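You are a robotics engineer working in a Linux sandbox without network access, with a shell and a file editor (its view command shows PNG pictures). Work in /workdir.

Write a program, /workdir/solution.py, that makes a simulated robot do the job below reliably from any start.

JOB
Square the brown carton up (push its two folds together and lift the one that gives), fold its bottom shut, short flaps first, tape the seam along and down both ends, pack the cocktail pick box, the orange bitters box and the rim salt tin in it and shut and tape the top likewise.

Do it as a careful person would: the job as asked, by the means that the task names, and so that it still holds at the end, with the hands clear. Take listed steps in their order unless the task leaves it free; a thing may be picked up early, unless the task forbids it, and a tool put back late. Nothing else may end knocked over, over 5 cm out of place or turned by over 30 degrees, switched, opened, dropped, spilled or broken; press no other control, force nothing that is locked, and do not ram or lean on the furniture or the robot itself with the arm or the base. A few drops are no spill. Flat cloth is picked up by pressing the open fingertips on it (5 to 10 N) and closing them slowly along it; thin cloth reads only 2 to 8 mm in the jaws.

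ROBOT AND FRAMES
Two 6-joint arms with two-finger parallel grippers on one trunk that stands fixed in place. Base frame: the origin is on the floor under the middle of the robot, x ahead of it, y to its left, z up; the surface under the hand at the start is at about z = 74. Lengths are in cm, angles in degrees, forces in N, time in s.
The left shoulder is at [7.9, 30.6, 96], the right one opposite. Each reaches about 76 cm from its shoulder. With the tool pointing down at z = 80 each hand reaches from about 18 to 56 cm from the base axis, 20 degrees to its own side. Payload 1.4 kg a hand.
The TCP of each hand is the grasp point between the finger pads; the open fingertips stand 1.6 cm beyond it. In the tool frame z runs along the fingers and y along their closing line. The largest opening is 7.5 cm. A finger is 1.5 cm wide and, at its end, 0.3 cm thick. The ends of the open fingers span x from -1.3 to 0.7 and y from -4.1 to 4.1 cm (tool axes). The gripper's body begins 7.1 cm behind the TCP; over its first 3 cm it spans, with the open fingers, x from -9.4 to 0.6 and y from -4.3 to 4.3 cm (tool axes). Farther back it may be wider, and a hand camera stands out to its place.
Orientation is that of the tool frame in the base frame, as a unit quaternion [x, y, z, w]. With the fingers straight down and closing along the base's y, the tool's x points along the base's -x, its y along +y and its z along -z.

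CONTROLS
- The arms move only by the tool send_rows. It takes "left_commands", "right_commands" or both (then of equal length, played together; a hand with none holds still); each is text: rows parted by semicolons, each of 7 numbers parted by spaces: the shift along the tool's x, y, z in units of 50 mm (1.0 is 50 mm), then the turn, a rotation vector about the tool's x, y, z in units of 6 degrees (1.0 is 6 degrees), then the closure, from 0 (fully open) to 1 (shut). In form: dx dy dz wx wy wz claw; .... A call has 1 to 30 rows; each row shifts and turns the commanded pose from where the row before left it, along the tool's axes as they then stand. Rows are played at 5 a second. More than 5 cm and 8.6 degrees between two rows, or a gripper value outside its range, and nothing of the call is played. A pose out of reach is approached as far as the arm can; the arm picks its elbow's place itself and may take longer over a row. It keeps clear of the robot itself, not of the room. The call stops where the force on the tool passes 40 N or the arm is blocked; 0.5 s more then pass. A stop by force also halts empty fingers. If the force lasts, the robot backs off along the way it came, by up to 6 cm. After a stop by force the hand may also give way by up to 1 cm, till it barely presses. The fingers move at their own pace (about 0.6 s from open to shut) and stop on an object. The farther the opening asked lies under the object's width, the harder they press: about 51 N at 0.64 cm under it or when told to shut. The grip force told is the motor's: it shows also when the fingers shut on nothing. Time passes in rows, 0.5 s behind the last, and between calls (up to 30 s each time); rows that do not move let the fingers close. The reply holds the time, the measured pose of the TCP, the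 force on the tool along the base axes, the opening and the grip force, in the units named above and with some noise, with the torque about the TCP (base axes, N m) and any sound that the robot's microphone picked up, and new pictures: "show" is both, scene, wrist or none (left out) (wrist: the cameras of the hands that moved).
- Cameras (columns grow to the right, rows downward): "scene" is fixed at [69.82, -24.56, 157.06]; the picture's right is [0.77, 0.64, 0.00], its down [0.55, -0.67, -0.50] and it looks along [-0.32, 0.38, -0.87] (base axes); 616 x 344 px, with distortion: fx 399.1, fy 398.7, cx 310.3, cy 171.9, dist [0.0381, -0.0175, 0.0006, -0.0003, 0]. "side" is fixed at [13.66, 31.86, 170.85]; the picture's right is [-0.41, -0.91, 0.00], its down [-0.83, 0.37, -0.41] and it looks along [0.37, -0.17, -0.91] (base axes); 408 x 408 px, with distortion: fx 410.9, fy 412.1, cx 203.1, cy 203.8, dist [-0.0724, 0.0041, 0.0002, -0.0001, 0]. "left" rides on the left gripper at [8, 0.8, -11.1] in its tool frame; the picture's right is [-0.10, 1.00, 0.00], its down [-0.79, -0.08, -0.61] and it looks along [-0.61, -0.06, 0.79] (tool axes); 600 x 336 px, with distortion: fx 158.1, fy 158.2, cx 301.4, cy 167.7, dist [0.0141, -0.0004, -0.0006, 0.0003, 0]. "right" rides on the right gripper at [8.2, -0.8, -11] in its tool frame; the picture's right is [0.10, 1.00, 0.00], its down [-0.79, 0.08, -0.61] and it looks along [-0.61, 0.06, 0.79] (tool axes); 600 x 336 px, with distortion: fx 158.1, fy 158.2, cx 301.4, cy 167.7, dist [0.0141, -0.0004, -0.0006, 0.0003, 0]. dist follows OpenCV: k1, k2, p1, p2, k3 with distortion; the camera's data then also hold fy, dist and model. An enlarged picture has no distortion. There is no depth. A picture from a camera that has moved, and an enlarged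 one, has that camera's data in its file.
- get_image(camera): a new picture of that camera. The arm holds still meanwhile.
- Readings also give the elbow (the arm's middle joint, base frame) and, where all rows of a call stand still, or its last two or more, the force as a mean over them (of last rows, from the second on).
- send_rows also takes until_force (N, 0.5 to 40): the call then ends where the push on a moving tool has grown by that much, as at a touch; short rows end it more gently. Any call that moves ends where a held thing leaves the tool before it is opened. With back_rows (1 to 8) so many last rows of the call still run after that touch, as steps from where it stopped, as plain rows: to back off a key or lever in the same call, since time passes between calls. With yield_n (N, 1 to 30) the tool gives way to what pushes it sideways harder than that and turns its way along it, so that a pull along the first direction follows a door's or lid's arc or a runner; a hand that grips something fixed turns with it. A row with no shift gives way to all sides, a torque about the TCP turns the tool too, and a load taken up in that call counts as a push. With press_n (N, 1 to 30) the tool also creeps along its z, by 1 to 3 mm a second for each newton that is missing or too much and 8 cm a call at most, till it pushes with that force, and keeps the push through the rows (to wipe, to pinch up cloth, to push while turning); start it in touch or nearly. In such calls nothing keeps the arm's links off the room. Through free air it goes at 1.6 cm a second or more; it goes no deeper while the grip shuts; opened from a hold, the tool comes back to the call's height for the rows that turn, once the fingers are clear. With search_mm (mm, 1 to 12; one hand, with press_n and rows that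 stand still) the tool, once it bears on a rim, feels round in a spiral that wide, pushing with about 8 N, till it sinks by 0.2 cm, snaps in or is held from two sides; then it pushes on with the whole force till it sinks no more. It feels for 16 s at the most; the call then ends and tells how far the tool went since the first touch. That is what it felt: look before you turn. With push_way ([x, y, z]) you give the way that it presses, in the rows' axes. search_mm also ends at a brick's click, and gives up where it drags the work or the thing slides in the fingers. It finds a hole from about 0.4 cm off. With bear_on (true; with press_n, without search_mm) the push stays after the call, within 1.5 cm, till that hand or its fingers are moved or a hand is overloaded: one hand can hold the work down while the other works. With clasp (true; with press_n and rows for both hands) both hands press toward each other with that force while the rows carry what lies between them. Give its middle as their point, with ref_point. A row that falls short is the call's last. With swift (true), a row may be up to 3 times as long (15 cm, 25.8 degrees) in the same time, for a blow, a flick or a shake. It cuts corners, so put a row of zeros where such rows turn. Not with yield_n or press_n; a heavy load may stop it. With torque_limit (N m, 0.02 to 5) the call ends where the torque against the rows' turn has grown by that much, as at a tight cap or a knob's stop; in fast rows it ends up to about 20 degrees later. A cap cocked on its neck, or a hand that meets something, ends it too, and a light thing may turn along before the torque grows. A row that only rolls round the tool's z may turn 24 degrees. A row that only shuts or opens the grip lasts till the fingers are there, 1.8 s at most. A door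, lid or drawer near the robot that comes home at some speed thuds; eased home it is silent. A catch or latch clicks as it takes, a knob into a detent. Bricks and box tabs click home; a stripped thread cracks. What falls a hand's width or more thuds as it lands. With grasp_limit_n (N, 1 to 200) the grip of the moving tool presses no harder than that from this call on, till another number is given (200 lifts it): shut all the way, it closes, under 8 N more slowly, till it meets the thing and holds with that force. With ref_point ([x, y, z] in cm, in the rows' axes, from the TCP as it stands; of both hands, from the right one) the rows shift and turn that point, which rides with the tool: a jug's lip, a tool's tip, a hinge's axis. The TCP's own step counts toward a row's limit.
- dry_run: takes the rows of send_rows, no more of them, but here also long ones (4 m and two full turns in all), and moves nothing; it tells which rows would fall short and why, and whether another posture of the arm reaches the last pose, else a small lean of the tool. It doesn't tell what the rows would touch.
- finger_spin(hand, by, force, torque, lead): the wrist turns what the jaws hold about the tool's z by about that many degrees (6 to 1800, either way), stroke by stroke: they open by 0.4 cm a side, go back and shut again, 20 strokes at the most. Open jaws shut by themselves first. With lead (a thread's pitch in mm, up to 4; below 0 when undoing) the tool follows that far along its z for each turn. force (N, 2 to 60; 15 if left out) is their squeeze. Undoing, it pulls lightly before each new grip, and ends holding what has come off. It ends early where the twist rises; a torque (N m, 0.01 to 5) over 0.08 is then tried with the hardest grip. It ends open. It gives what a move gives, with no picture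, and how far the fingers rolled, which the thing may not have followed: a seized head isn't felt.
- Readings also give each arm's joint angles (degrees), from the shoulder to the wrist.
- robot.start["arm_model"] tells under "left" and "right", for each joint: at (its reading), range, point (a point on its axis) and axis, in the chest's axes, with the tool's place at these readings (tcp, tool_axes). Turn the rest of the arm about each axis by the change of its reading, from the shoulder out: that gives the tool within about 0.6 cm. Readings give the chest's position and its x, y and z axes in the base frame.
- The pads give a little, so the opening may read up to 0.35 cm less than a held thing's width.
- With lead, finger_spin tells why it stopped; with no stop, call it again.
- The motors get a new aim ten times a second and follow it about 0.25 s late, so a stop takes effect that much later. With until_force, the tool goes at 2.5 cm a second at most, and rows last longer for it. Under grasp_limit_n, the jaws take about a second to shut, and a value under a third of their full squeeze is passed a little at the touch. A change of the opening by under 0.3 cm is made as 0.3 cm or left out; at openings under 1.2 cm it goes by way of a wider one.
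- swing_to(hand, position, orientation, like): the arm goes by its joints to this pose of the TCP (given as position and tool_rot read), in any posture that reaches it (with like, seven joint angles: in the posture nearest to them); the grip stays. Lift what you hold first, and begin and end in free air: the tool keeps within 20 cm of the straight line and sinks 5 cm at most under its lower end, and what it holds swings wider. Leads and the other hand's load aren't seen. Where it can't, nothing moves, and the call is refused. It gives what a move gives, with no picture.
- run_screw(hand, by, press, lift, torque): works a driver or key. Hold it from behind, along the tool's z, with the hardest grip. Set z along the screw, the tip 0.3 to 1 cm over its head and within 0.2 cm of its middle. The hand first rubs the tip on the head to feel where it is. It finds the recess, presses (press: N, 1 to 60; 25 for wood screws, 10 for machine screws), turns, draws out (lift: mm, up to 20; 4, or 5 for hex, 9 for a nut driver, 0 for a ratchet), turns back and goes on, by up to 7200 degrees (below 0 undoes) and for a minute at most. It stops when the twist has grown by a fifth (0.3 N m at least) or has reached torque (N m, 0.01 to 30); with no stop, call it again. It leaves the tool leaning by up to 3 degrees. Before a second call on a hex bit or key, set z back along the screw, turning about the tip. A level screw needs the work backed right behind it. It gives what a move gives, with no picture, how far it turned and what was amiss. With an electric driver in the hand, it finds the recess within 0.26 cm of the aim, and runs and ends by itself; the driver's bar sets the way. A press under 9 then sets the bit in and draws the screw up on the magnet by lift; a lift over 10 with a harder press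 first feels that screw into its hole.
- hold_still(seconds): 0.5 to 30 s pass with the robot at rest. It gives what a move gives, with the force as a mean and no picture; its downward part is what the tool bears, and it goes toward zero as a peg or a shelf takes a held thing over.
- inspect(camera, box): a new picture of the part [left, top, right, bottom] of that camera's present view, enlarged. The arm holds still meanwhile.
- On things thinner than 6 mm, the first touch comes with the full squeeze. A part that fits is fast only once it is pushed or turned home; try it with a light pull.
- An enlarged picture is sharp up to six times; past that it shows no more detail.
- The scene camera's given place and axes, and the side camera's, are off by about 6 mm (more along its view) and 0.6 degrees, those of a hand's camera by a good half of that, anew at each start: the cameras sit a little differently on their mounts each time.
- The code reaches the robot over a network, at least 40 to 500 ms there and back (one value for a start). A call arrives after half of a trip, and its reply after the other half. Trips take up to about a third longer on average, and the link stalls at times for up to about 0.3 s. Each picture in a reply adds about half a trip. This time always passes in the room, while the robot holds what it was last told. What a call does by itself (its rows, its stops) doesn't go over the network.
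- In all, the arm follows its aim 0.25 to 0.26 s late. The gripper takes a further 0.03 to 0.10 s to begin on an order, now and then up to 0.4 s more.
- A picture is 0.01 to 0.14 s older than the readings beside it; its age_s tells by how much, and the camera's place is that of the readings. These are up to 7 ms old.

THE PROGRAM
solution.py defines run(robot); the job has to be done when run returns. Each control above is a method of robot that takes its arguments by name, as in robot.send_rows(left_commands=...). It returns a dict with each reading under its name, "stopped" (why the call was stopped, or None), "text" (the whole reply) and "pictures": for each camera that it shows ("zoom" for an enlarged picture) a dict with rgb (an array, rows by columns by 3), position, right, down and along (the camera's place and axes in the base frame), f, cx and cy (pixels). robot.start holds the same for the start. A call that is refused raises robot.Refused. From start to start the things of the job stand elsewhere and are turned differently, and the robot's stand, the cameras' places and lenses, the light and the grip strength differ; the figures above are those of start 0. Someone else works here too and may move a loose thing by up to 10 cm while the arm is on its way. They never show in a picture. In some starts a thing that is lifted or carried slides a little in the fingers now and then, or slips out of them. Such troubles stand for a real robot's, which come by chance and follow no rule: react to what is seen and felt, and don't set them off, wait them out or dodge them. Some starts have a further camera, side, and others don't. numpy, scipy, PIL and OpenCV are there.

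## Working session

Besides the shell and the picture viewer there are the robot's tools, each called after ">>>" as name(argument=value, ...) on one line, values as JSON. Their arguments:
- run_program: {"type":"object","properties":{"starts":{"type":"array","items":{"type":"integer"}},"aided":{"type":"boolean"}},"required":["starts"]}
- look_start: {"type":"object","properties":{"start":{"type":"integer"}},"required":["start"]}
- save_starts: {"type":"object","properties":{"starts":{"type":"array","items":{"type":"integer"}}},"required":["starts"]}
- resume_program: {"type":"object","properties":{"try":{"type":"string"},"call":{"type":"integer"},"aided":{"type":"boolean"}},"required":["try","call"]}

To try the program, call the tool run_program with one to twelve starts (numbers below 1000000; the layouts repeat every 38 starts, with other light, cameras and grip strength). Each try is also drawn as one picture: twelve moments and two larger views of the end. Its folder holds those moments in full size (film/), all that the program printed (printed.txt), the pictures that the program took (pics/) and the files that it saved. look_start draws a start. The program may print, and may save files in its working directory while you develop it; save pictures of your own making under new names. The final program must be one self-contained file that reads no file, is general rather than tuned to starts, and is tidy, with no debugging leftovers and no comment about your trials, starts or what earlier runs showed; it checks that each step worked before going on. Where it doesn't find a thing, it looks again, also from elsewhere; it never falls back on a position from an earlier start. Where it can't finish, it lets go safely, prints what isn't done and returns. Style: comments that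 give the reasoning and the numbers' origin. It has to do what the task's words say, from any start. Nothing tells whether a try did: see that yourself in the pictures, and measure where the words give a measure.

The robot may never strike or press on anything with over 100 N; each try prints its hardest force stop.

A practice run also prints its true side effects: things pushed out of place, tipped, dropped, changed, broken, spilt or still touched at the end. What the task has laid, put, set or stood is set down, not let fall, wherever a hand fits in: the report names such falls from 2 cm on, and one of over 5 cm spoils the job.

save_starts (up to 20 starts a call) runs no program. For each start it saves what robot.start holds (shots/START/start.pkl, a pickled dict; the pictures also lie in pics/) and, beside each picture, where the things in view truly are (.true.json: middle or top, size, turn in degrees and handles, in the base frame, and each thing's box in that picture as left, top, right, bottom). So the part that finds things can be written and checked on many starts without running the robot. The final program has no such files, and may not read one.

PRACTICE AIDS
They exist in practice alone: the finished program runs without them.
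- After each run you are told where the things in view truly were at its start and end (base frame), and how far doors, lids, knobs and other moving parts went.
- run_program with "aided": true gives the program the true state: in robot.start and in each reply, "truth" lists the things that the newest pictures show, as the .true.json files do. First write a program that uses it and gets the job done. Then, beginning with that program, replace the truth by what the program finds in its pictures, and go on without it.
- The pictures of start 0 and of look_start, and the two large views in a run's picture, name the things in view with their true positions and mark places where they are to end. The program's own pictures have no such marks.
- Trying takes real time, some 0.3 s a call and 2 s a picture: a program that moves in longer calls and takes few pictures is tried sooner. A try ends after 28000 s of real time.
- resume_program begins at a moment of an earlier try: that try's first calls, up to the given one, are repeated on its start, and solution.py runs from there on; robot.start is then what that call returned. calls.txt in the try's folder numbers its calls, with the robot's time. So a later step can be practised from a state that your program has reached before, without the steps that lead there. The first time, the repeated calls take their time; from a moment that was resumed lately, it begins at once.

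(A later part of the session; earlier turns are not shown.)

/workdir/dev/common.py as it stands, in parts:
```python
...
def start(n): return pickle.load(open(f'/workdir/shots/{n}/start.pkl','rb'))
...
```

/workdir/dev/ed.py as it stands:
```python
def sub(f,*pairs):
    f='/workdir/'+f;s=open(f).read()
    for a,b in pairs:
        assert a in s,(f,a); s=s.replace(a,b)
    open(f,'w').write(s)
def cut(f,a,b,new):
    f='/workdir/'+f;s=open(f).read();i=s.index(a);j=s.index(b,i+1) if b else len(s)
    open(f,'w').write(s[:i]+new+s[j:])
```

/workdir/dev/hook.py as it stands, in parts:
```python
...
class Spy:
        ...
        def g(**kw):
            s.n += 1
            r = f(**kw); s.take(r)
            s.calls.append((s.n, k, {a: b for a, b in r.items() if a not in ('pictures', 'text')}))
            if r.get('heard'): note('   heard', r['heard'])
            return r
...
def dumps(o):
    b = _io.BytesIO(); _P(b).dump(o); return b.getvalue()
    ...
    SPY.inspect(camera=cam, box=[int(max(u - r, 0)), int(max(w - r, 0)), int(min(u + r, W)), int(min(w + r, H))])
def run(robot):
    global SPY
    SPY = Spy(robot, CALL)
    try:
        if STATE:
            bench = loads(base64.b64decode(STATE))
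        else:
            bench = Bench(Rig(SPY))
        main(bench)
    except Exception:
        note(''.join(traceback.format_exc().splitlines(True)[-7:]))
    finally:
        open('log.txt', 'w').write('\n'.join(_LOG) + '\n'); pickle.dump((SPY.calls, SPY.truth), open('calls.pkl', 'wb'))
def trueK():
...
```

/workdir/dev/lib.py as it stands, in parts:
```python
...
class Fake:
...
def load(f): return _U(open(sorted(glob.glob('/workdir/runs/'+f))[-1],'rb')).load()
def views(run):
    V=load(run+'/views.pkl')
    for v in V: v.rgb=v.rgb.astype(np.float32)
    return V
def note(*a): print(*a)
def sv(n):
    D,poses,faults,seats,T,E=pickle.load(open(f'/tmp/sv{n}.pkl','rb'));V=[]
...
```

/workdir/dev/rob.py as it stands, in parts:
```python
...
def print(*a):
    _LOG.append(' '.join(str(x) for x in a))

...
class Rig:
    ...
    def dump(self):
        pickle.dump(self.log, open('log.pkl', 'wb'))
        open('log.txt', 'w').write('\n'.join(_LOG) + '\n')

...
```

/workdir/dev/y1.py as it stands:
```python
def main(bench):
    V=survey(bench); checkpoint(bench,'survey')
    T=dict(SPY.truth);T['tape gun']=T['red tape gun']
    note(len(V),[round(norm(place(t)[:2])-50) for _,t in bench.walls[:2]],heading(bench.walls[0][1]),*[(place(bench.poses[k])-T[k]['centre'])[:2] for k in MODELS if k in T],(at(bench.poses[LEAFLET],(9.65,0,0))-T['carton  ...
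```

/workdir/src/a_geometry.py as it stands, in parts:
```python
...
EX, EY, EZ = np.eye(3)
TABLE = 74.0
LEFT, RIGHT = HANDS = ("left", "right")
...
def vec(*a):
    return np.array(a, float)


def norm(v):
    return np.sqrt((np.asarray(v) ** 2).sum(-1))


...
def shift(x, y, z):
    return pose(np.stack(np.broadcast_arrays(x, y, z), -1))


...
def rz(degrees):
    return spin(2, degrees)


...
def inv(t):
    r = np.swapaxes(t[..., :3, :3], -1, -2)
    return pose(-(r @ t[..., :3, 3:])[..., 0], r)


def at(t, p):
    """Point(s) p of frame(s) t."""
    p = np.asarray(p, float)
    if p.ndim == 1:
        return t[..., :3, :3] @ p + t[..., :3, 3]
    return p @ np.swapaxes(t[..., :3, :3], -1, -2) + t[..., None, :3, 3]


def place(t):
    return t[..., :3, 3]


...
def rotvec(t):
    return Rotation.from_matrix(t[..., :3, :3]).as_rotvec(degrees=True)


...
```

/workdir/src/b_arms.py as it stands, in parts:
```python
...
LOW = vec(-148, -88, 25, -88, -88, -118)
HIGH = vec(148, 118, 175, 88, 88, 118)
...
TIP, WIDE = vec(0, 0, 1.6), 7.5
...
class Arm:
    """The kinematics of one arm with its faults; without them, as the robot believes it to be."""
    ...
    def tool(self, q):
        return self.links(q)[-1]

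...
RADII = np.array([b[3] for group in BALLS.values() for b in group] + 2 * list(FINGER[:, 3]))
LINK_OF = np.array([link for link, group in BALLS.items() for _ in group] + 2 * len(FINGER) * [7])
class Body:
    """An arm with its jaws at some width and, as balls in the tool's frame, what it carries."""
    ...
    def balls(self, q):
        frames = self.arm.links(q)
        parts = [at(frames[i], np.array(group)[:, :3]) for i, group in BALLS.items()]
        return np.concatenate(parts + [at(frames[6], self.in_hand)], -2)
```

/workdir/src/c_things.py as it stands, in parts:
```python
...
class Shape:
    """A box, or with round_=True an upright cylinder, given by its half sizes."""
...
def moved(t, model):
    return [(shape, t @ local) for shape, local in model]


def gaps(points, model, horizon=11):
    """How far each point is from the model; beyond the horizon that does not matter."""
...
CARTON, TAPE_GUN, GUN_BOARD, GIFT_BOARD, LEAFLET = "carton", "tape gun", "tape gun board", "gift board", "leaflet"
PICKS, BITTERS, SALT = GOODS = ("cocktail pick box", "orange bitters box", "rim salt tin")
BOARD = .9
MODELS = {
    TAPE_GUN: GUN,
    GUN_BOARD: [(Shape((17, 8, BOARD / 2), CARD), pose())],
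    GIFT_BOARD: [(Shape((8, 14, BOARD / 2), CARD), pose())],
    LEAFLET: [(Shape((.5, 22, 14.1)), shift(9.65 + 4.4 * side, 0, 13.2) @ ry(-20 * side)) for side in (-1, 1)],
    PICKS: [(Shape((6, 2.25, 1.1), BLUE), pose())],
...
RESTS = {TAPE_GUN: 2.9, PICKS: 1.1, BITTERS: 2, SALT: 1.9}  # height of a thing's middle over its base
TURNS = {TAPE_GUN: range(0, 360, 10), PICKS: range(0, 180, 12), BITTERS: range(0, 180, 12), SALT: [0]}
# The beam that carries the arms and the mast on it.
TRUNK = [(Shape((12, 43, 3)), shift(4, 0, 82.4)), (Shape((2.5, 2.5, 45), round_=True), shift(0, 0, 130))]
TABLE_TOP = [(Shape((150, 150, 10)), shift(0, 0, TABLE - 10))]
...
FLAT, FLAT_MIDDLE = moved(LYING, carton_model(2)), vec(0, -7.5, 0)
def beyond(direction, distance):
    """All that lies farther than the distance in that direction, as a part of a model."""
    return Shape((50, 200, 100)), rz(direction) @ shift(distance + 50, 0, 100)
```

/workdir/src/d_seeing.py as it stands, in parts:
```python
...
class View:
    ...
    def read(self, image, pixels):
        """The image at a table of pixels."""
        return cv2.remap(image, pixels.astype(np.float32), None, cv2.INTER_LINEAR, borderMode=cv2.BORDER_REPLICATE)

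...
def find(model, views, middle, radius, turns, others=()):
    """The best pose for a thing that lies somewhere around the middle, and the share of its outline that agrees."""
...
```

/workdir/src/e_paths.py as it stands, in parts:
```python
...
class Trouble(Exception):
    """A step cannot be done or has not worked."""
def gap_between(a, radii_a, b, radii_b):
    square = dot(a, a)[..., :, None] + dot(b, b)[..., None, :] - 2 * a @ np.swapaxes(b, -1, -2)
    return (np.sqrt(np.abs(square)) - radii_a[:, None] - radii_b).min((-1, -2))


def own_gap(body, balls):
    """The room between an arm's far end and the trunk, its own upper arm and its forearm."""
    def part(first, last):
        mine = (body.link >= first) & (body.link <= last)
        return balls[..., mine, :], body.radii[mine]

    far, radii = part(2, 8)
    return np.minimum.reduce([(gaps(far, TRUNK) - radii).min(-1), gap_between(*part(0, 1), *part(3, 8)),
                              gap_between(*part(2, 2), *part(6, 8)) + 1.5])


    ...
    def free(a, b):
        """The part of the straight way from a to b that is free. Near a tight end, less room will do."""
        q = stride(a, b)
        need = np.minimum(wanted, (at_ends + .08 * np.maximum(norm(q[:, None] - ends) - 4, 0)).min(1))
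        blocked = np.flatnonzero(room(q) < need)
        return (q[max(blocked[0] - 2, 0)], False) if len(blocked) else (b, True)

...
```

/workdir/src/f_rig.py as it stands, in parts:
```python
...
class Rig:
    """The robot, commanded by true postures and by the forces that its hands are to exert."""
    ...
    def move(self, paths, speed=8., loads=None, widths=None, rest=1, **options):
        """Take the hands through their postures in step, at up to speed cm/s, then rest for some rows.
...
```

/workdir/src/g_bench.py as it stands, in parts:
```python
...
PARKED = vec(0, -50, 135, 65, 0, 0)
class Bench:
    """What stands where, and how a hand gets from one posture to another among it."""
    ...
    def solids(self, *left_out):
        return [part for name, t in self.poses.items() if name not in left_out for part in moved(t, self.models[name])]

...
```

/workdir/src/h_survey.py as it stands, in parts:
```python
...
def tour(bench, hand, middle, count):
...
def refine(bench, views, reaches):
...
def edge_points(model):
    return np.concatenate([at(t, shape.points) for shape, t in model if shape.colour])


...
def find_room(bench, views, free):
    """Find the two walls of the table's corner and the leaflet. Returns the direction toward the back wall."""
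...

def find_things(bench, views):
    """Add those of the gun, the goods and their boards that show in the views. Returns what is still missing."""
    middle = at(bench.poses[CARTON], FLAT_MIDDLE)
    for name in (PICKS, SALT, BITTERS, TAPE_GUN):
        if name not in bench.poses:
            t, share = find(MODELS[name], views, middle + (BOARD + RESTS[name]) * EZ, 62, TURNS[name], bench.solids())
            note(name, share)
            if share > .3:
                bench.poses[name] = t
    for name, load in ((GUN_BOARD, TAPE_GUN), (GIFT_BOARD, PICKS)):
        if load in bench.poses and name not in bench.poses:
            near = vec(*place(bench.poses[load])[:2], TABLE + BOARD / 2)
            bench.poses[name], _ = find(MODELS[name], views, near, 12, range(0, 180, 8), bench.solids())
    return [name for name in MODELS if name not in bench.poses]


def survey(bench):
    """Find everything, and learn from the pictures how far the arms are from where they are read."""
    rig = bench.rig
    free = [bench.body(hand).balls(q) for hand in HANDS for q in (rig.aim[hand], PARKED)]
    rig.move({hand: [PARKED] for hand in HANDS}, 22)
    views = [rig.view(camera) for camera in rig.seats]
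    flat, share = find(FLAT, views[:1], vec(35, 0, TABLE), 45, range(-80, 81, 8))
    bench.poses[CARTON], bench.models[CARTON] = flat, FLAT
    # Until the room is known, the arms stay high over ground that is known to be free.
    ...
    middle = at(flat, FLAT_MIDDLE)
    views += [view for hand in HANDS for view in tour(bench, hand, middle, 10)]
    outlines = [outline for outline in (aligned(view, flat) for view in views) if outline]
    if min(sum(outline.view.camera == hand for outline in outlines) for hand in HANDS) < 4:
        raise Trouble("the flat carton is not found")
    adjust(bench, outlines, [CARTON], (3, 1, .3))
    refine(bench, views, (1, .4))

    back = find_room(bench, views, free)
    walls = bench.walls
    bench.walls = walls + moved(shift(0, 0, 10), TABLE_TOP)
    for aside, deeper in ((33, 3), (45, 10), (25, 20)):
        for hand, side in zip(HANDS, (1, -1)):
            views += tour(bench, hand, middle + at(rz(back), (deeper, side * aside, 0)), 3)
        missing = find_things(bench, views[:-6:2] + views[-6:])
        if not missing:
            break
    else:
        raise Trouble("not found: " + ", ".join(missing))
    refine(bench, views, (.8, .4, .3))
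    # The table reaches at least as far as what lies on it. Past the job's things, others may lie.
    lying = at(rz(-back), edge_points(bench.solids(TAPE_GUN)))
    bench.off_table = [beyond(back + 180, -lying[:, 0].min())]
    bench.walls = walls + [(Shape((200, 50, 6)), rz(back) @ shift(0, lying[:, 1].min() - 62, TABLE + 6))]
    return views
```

View /workdir/view/p.png

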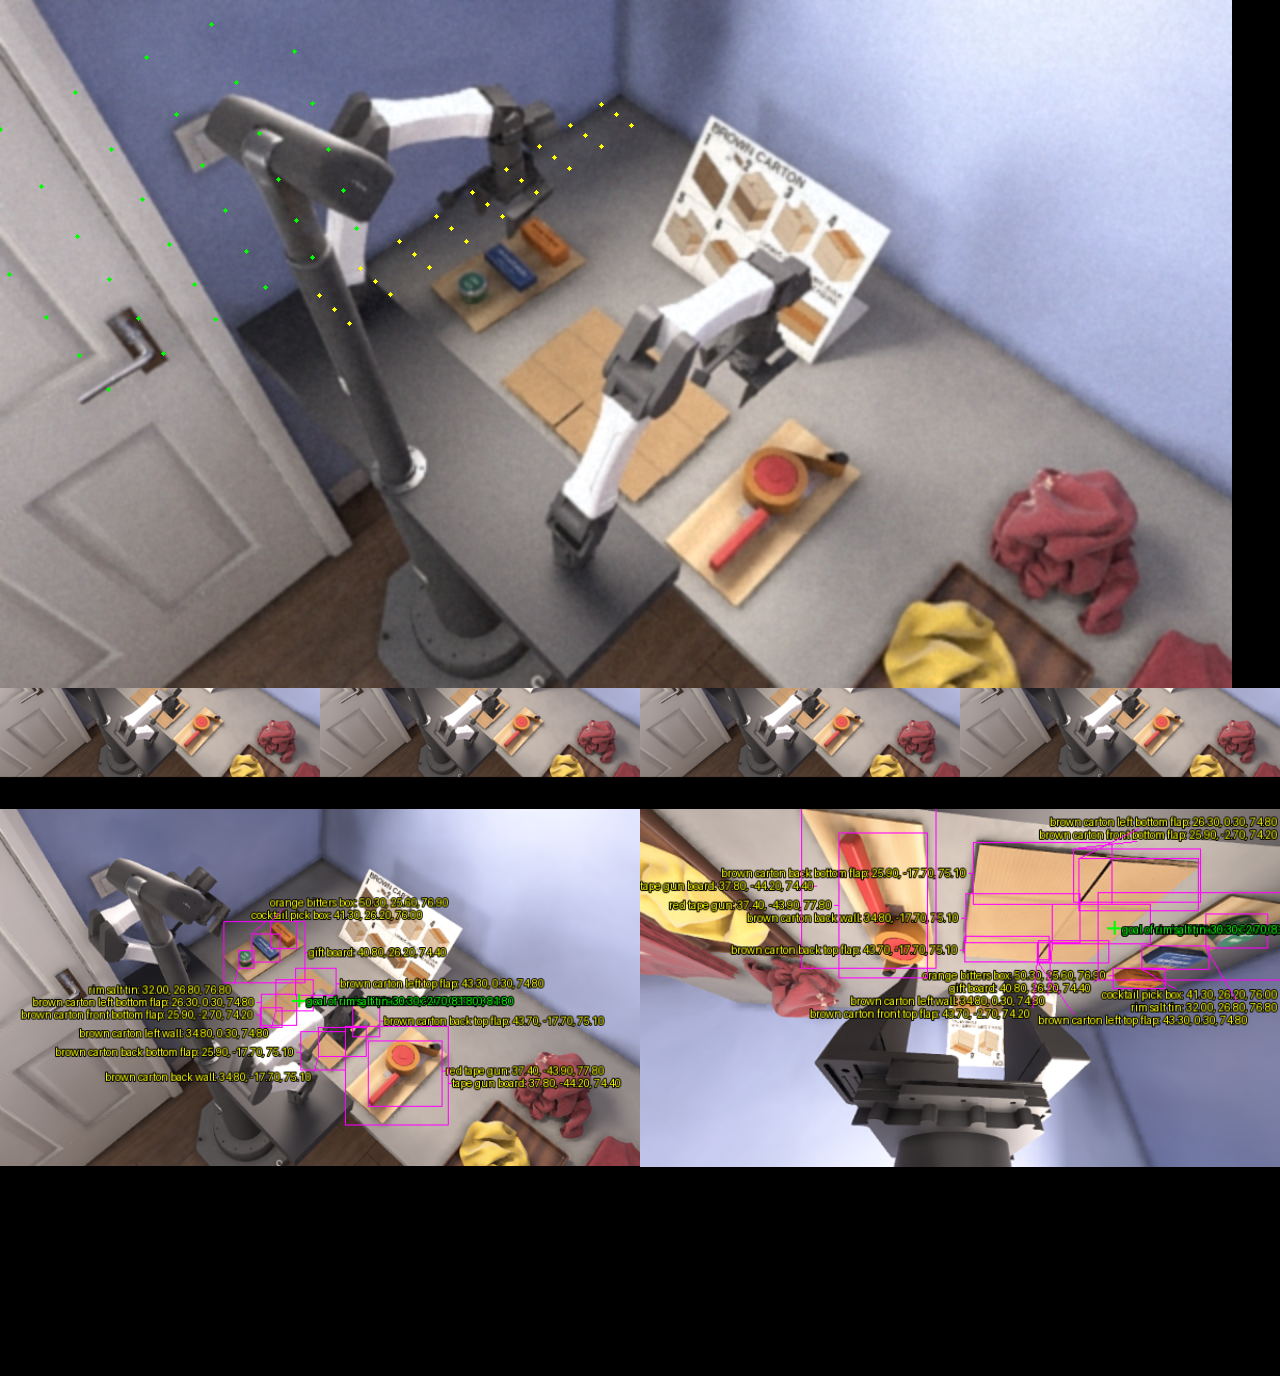

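```bash
cd /workdir/dev; python3 - <<'E'
from lib import *
for f in sorted(glob.glob('/workdir/runs/03[7-9]*/calls.pkl')):
    C,T=pickle.load(open(f,'rb'))
    for c in C:
        r=c[2]
        if any('leant' in k for k in r): print(f[14:26],c[0],[k for k in r if 'leant' in k],r['left_elbow'],r['left_position'],r['left_joint angles'],r['stopped'])
    E=np.array([c[2]['left_elbow'] for c in C if 'left_elbow' in c[2]]);print(f[14:26],E[E[:,0].argmin()])
np.set_printoptions(precision=0)
for n in (0,3,9,12,13,16,17,22,28,35):
    b=Bench(Rig(Fake(n)));print(n,*[b.rig.read(h) for h in HANDS],start(n)['pictures']['scene']['position'])
E
```

```text
037_start0/c [ -6.01  28.52 118.3 ]
037_start16/ [ -6.57  41.01 114.6 ]
037_start9/c [ -4.49  36.1  118.3 ]
038_start13/ 1 ['the left forearm leant on something, up to 32 N'] [3.11, 30.2, 121.9] [40.7, 27.6, 129.65] [3.5, -10.7, 0.0, 64.5, 54.2, 90.1, 3.7] stopped in row 20 (left hand): the arm was blocked; the commanded pose is now the measured one
038_start13/ [  3.11  30.2  121.9 ]
038_start16/ [ -7.19  23.18 116.31]
038_start21/ [ -5.32  32.49 118.59]
038_start3/c [ -4.49  38.3  117.48]
038_start7/c [ -5.9  28.4 118.4]
038_start9/c [ -4.41  36.01 118.4 ]
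039_start0/c [-11.89  29.9  113.31]
039_start12/ [-12.11  29.71 113.11]
039_start13/ 1 ['the left forearm leant on something, up to 15 N'] [-8.49, 30.5, 116.6] [22.06, 29.32, 99.56] [2.1, -38.7, 0.0, 127.3, 66.2, 90.2, 2.2] stopped in row 12 (left hand): the arm was blocked; the commanded pose is now the measured one
039_start13/ [ -8.49  30.5  116.6 ]
039_start17/ [-12.1  30.1 113.1]
039_start22/ [-12.11  29.91 113.21]
039_start25/ [-12.01  29.61 113.3 ]
039_start28/ [-12.11  29.72 113.09]
039_start35/ [-12.2   30.   113.09]
0 [17. 11. 99. 70.  0. 17.] [50. 30. 73. 77.  0. 50.] [ 70. -25. 157.]
3 [-35.  22.  84.  74.  -0. -34.] [10.  5. 96. 79.  0. 10.] [   4. -110.  165.]
9 [-45.  20.  87.  73.  -0. -45.] [  8.   3. 107.  69.   0.   8.] [ 82. -31. 155.]
12 [ 75.  -1. 102.  79.   0.  75.] [53. 34. 66. 79. -0. 52.] [ 71. -24. 139.]
13 [-11.  20.  87.  73.   0. -11.] [-0. 25. 80. 75. -0. -0.] [-29. -73. 220.]
16 [63.  3. 98. 78.  0. 64.] [-0.  4. 97. 79. -0. -0.] [ 68. -21. 174.]
17 [-6. 12. 86. 82. -0. -6.] [46. 22. 85. 73.  0. 46.] [ 54. -81. 165.]
22 [ -8.   2. 100.  78.   0.  -7.] [49. 27. 77. 76. -0. 49.] [ 45. -35. 164.]
28 [-50.  30.  73.  78.   0. -50.] [-14.  10.  88.  82.   0. -14.] [-11. -78. 136.]
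35 [-46.  21.  86.  73.   0. -45.] [ -1.   8. 102.  69.   0.  -2.] [  1.  -2. 148.]
```

```bash
cd /workdir/dev
sed -i 's/^PARKED = .*/PARKED = vec(-8, -25, 112, 62, 0, 0)/' ../src/g_bench.py
cat > z2.py <<'E'
import re
def main(bench):
    rig=bench.rig; R=bench.random; out=[]
    rig.move({h:[PARKED] for h in HANDS},22)
    def parts(q):
        body=Body(Arm(RIGHT),WIDE);balls=body.balls(q);o=Body(Arm(LEFT),WIDE).balls(rig.read(LEFT))
        P=lambda a,b:(balls[...,(LINK_OF>=a)&(LINK_OF<=b),:],RADII[(LINK_OF>=a)&(LINK_OF<=b)])
        far,r=P(2,8)
        return np.stack([(gaps(far,TRUNK[:1])-r).min(-1),(gaps(far,TRUNK[1:])-r).min(-1),gap_between(*P(0,1),*P(3,8)),gap_between(*P(2,2),*P(6,8)),gap_between(balls,RADII,o,RADII)],-1)
    for ql in ([-35,10,95,55,0,0],[-50,0,85,60,30,70],[-25,15,100,10,-50,-60]):
        rig.move({LEFT:[vec(*ql)]},22)
        q0=rig.command[RIGHT]
        for kind,count in ((0,25),(1,8),(2,25),(3,10),(4,40)):
            Q=R.uniform(LOW+3,HIGH-3,(20000,6));g=parts(Q);ok=(g[:,kind]<max(-1,np.sort(g[:,kind])[300]))&(np.delete(g,kind,1).min(1)>3)
            n=0
            for q in Q[ok]:
                path=np.linspace(q0,q,200);g=parts(path)
                if np.delete(g,kind,1).min()<3: continue
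                a=np.argmax(g[:,kind]<5.5);e=max(a+3,np.argmax(g[:,kind]<=max(-1.5,g[:,kind].min())))
                if e>199: continue
                path=np.vstack([np.linspace(q0,path[a],17)[:-1],np.linspace(path[a],path[e],15)])
                t=Arm(RIGHT).tool(path);s=inv(t[:-1])@t[1:]
                rows=np.column_stack([place(s)/5,rotvec(s)/6,np.zeros(30)])
                try: r=SPY.dry_run(right_commands=";".join(" ".join(f"{v:.6f}" for v in row) for row in rows))
                except SPY.Refused as x: note('ref',str(x)[:80]); continue
                out.append((kind,path,parts(path),r['text'],rig.read(LEFT))); n+=1
                if n==count: break
    pickle.dump(out,open('dry.pkl','wb'))
E
./B z2.py
```

```text
(no output)
```

>>> run_program(starts=[13])

```text
start 13: the program ran to its end; ended at 105 s after 328 calls; force stops 0; side effects: none; picture: runs/040_start13/film.png
truly, at the start (base frame, cm): brown carton middle [34.8, -2.7, 74.2], turned -90.0 degrees; cocktail pick box middle [41.3, 26.2, 76.0], turned -94.0 degrees; brown carton inside top [30.3, -2.7, 81.8], turned -90.0 degrees; orange bitters box middle [50.3, 25.6, 76.9], turned -94.0 degrees; rim salt tin middle [32.0, 26.8, 76.8], turned -94.0 degrees; gift board middle [40.8, 26.2, 74.4], turned -94.0 degrees; red tape gun middle [37.4, -43.9, 77.8], turned 0.0 degrees; brown carton back top flap middle [43.7, -17.7, 75.1], turned to 0.0 degrees (shut 90.0, open 0.0); brown carton back wall middle [34.8, -17.7, 75.1], turned to 178.0 degrees (shut 90.0, open 0.0); tape gun board middle [37.8, -44.2, 74.4], turned -90.0 degrees; brown carton back bottom flap middle [25.9, -17.7, 75.1], turned to 0.0 degrees (shut 90.0, open 0.0); brown carton left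 wall middle [34.8, 0.3, 74.8], turned to 2.0 degrees (shut 90.0, open 0.0); brown carton left top flap middle [43.3, 0.3, 74.8], turned to 0.0 degrees (shut 90.0, open 0.0); brown carton left bottom flap middle [26.3, 0.3, 74.8], turned to 0.0 degrees (shut 90.0, open 0.0); brown carton front top flap middle [43.7, -2.7, 74.2], turned to 0.0 degrees (shut 90.0, open 0.0); brown carton front bottom flap middle [25.9, -2.7, 74.2], turned to 0.0 degrees (shut 90.0, open 0.0)
truly, at the end (base frame, cm): brown carton middle [34.8, -2.7, 74.2], turned -90.0 degrees; cocktail pick box middle [41.3, 26.2, 76.0], turned -94.0 degrees; brown carton inside top [30.3, -2.7, 81.8], turned -90.0 degrees; orange bitters box middle [50.3, 25.6, 76.9], turned -94.0 degrees; rim salt tin middle [32.0, 26.8, 76.8], turned -94.0 degrees; red tape gun middle [37.4, -43.9, 77.8], turned 0.0 degrees; brown carton left top flap middle [43.3, 0.3, 74.8], turned to 0.0 degrees (shut 90.0, open 0.0); brown carton left wall middle [34.8, 0.3, 74.8], turned to 2.0 degrees (shut 90.0, open 0.0); brown carton front top flap middle [43.7, -2.7, 74.2], turned to 0.0 degrees (shut 90.0, open 0.0); tape gun board middle [37.8, -44.2, 74.4], turned -90.0 degrees; brown carton back bottom flap middle [25.9, -17.7, 75.1], turned to 0.0 degrees (shut 90.0, open 0.0); brown carton back wall middle [34.8, -17.7, 75.1], turned to 178.0 degrees (shut 90.0, open 0.0); brown carton left bottom flap middle [26.3, 0.3, 74.8], turned to 0.0 degrees (shut 90.0, open 0.0); brown carton back top flap middle [43.7, -17.7, 75.1], turned to 0.0 degrees (shut 90.0, open 0.0); brown carton front bottom flap middle [25.9, -2.7, 74.2], turned to 0.0 degrees (shut 90.0, open 0.0); gift board middle [40.8, 26.2, 74.4], turned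 -94.0 degrees
truly, parts that move: brown carton back top flap turns from 90 (shut) to 0 (open) degrees: 0 at the start, 0 to 0 on the way, 0 at the end; brown carton back wall turns from 90 (shut) to 0 (open) degrees: 178 at the start, 178 to 178 on the way, 178 at the end; brown carton back bottom flap turns from 90 (shut) to 0 (open) degrees: 0 at the start, 0 to 0 on the way, 0 at the end; brown carton left wall turns from 90 (shut) to 0 (open) degrees: 2 at the start, 2 to 2 on the way, 2 at the end; brown carton left top flap turns from 90 (shut) to 0 (open) degrees: 0 at the start, 0 to 0 on the way, 0 at the end; brown carton left bottom flap turns from 90 (shut) to 0 (open) degrees: 0 at the start, 0 to 0 on the way, 0 at the end; brown carton front top flap turns from 90 (shut) to 0 (open) degrees: 0 at the start, 0 to 0 on the way, 0 at the end; brown carton front bottom flap turns from 90 (shut) to 0 (open) degrees: 0 at the start, 0 to 0 on the way, 0 at the end
```

```bash
cd /workdir/dev; ./L | head; python3 - <<'E'
from lib import *
import re
D=pickle.load(open(sorted(glob.glob('/workdir/runs/*/dry.pkl'))[-1],'rb'));print(len(D),D[0][3][:400])
np.set_printoptions(precision=1)
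for kind in range(5):
    L=[];free=[]
    for k,p,g,t,_ in D:
        if k!=kind: continue
        m=re.search(r'row (\d+)',t)
        if m: i=int(m.group(1));L.append(g[i,k])
        else: free.append(g[:,k].min())
    print(kind,np.sort(L)[::-1][:40],len(L),np.median(L) if L else 0,'free',len(free),np.sort(free)[:3])
E
```

```text
/workdir/runs/040_start13

324 right hand would fall short: row 28, 29, 30 (row 28: the arm would meet the robot's body; short by 0.9 cm and 1.0 degrees; no clear posture reaches the last pose from here; it does with the tool turned by [-13.0, 7.0, 4.0] degrees about the base axes)
0 [ 3.7  3.1  1.9  0.6  0.5  0.5  0.4  0.3  0.3  0.3  0.3  0.2  0.2  0.2  0.2  0.1  0.1  0.1  0.   0.   0.   0.   0.  -0.  -0.  -0.  -0.  -0.  -0.  -0.1 -0.1 -0.1 -0.1 -0.1 -0.1 -0.1 -0.1 -0.2 -0.2
 -0.2] 75 -0.16666982076073467 free 0 []
1 [94.4  5.4  5.4  5.3  5.1  5.1  5.   4.9  3.8  3.5  2.9  2.2  2.1  1.2  0.9 -0.8 -1.9] 17 3.816788599829133 free 7 [-1.8 -1.6 -1.6]
2 [1.5 1.5 1.4 1.1 1.1 1.1 1.  0.9 0.9 0.9 0.8 0.8 0.8 0.8 0.7 0.7 0.7 0.7 0.7 0.6 0.6 0.6 0.5 0.5 0.5 0.5 0.5 0.4 0.4 0.4 0.4 0.4 0.4 0.4 0.4 0.4 0.3 0.3 0.3 0.3] 75 0.32062709406661183 free 0 []
3 [6.1] 1 6.1092045095857195 free 29 [0.5 0.6 0.6]
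4 [ 1.1  0.6  0.5  0.5  0.5  0.4  0.4  0.4  0.3  0.3  0.3  0.3  0.2  0.1  0.1  0.1  0.1  0.1  0.  -0.1 -0.1 -0.1 -0.1 -0.2 -0.2 -0.2 -0.2 -0.2 -0.3 -0.3 -0.4 -0.4 -0.4 -0.5 -0.5 -0.6 -0.6 -0.6 -0.7
 -0.7] 80 -0.6605814068987266 free 40 [-1.7 -1.7 -1.7]
```

```bash
cd /workdir/dev; python3 - <<'E'
from lib import *
import re
D=pickle.load(open(sorted(glob.glob('/workdir/runs/*/dry.pkl'))[-1],'rb'))
np.set_printoptions(precision=1)
body=Body(Arm(RIGHT),WIDE);F=[];H=[]
for k,p,g,t,_ in D:
    m=re.search(r'row (\d+)',t);i=int(m.group(1)) if m else 31
    F.append(body.balls(p[:i]))
    if m and (k==1 or g[i,k]>1.6):
        b=body.balls(p[i]);j=(norm(b[:,:2]-(4,0))-RADII).argmin();print(k,g[i],b[j],RADII[j],LINK_OF[j],t[t.index('(')+8:][:30])
F=np.concatenate(F)
for z in range(86,145,6):
    m=abs(F[...,2]-z)<3;print(z,[round((norm(F[...,:2]-(x,0))-RADII)[m].min(),1) for x in (0,3,6)])
E
```

```text
1 [94.4  5.3 20.8  7.9 31.9] [ -8.5  -9.  111.9] 4.6 2  the arm would meet the robot'
1 [94.4  3.8 16.1  8.4 30.7] [ -5.7  -9.3 114.6] 4.6 2  the arm would meet the robot'
1 [94.4  5.  20.7  5.2 31.8] [ -1.3 -11.1 150.3] 3.7 3  the arm would meet the robot'
1 [94.4  2.2 12.6  5.9 29.1] [ -3.4  -8.7 115.1] 4.6 2  the arm would meet the robot'
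1 [94.4  4.9 21.8  8.2 32. ] [ -7.4  -9.5 112.7] 4.6 2  the arm would meet the robot'
1 [94.4  2.1 16.6  8.  29. ] [ -2.8  -8.8 115.5] 4.6 2  the arm would meet the robot'
1 [94.4 -0.8 21.7  5.8 15.6] [  4.2  -0.4 144. ] 1.6 7  the arm would meet the robot'
0 [ 1.9 94.4 18.1  6.1 19.1] [19.1 -5.6 90. ] 4.8 1  the arm would meet the robot'
0 [ 3.1 94.4 19.3  8.8 16.5] [ 7.7 -4.3 62.2] 1.3 7  the arm would meet the robot'
1 [94.4  5.1 21.5  8.2 27. ] [  0.8  -8.9 147.7] 1.3 7  the arm would meet the robot'
1 [94.4 94.4 20.9  8.6 32.8] [ -7.  -18.  120.8] 4.6 2  the arm can't take that pose 
1 [94.4  5.1 20.3  7.6 28.3] [  2.5 -10.  157. ] 1.6 7  the arm would meet the robot'
1 [94.4  1.2 19.7  8.7 18.6] [  4.7  -6.8 114.5] 4.6 2  the arm would meet the robot'
1 [94.4  5.4 13.8  8.6 26.6] [ -7.9  -9.6 113.3] 4.6 2  the arm would meet the robot'
1 [94.4  3.5 21.3  8.4 23.2] [  0.  -10.6 118.7] 4.6 2  the arm would meet the robot'
0 [ 3.7 94.4 19.3  4.6 11.5] [ 8.  -0.6 60.1] 0.45 7  the arm would meet the robot'
1 [94.4  2.9 15.6  6.4 31.2] [ -4.6  -8.8 113.1] 4.6 2  the arm would meet the robot'
1 [94.4  5.4 20.   5.8 38. ] [  2.5  -9.  149.6] 1.3 7  the arm would meet the robot'
1 [94.4  0.9 21.5  8.9 20.5] [  5.3   0.6 149.9] 1.9 6  the arm would meet the robot'
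1 [94.4 -1.9 19.4  6.8 21. ] [  2.8  -0.2 144.1] 1.0 6  the arm would meet the robot'
3 [94.4 94.4 13.9  6.1 38.8] [ -1.2 -29.  134.3] 4.5 2  the arm can't take that pose 
86 [np.float64(16.8), np.float64(13.8), np.float64(10.8)]
92 [np.float64(12.7), np.float64(10.1), np.float64(7.1)]
98 [np.float64(6.3), np.float64(4.2), np.float64(3.3)]
104 [np.float64(0.7), np.float64(-0.6), np.float64(-0.6)]
110 [np.float64(1.0), np.float64(-1.7), np.float64(-1.6)]
116 [np.float64(0.9), np.float64(-0.4), np.float64(-2.4)]
122 [np.float64(0.9), np.float64(-0.3), np.float64(-0.5)]
128 [np.float64(1.2), np.float64(-0.5), np.float64(-2.6)]
134 [np.float64(1.0), np.float64(-0.4), np.float64(-0.6)]
140 [np.float64(3.4), np.float64(1.0), np.float64(-0.5)]
```

```bash
cd /workdir/dev; python3 - <<'E'
from ed import *
sub('src/c_things.py',("(Shape((2.5, 2.5, 45), round_=True), shift(0, 0, 130))","(Shape((6, 6, 45), round_=True), shift(-4.5, 0, 130))"))
sub('src/e_paths.py',("(gaps(far, TRUNK) - radii).min(-1), gap_between(*part(0, 1), *part(3, 8)),","(gaps(far, TRUNK) - radii).min(-1) - .4, gap_between(*part(0, 1), *part(3, 8)) - 1.6,"))
cut('src/h_survey.py','def find_things','def survey','''def find_things(bench, views):
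    """Add those of the gun, the goods and their boards that show in the views.

    Returns the likeliest places of those that do not show well enough.
    """
    middle, missing = at(bench.poses[CARTON], FLAT_MIDDLE), {}
    for name in (PICKS, SALT, BITTERS, TAPE_GUN):
        if name not in bench.poses:
            t, share = find(MODELS[name], views, middle + (BOARD + RESTS[name]) * EZ, 62, TURNS[name], bench.solids())
            note(name, share)
            if share > .3:
                bench.poses[name] = t
            else:
                missing[name] = place(t)
    for name, load in ((GUN_BOARD, TAPE_GUN), (GIFT_BOARD, PICKS)):
        if not missing:
            near = vec(*place(bench.poses[load])[:2], TABLE + BOARD / 2)
            bench.poses[name], _ = find(MODELS[name], views, near, 12, range(0, 180, 8), bench.solids())
    return missing


''')
cut('src/h_survey.py','    back = find_room(',None,'''    back = find_room(bench, views, free)
    room, front = rz(back), at(rz(-back), edge_points(bench.solids()))[:, 0].min()
    # In the side wall, from 30 cm before the table, is a door, which needs 17 cm of room.
    side_wall = at(inv(room) @ bench.walls[1][1], -50 * EX)[1]
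    walls = bench.walls + [(Shape((50, 17, 100)), room @ shift(front - 32 - 50, side_wall, 100))]
    bench.walls = walls + moved(shift(0, 0, 10), TABLE_TOP)
    missing = {}
    for aside, deeper in ((33, 3), (45, 10), (25, 20)):
        count = len(views)
        for target in [middle + at(room, (deeper, side * aside, 0)) for side in (1, -1)] + list(missing.values()):
            views += tour(bench, LEFT if at(inv(room), target - middle)[1] > 0 else RIGHT, target, 3)
        missing = find_things(bench, views[count:])
        if not missing:
            break
    else:
        raise Trouble("not found: " + ", ".join(missing))
    refine(bench, views, (.8, .4, .3))
    # The table reaches at least as far as what lies on it. Past the job's things, others may lie.
    lying = at(inv(room), edge_points(bench.solids(TAPE_GUN)))
    bench.off_table = [beyond(back + 180, -lying[:, 0].min())]
    bench.walls = walls + [(Shape((200, 50, 6)), room @ shift(0, lying[:, 1].min() - 62, TABLE + 6))]
''')
sub('dev/hook.py',("def run(robot):","""VIEWS = []
_view = Rig.view
def view_(s, *a, **k):
    v = _view(s, *a, **k); v.call = SPY.n; v.truth = dict(SPY.now); VIEWS.append(v); return v
Rig.view = view_
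def run(robot):"""),("        open('log.txt'","""        for v in VIEWS: v.rgb = v.rgb.astype(np.float16); v.chroma = None
        open('views.pkl', 'wb').write(dumps(VIEWS)); open('end.pkl', 'wb').write(dumps(bench))
        open('log.txt'"""),("note(''.join(traceback.format_exc().splitlines(True)[-7:]))","note('FAIL', ' < '.join('%s:%d' % (f.name, f.lineno) for f in traceback.extract_tb(_sys.exc_info()[2])[:0:-1]), repr(_sys.exc_info()[1]))"))
cut('dev/lib.py','def views','def note','''def views(run):
    V=load(run+'/views.pkl')
    for v in V:
        v.rgb=v.rgb.astype(np.float32);soft=cv2.GaussianBlur(v.rgb,(0,0),.8)+6;v.chroma=-1.5*np.diff(soft)/soft.sum(-1,keepdims=True)
    return V
''')
sub('dev/y1.py',("V=survey","survey"),("len(V),",""))
E
./B y1.py; df -h /workdir | tail -1
```

```text
/dev/vda        252G  3.1G   79G   4% /
```

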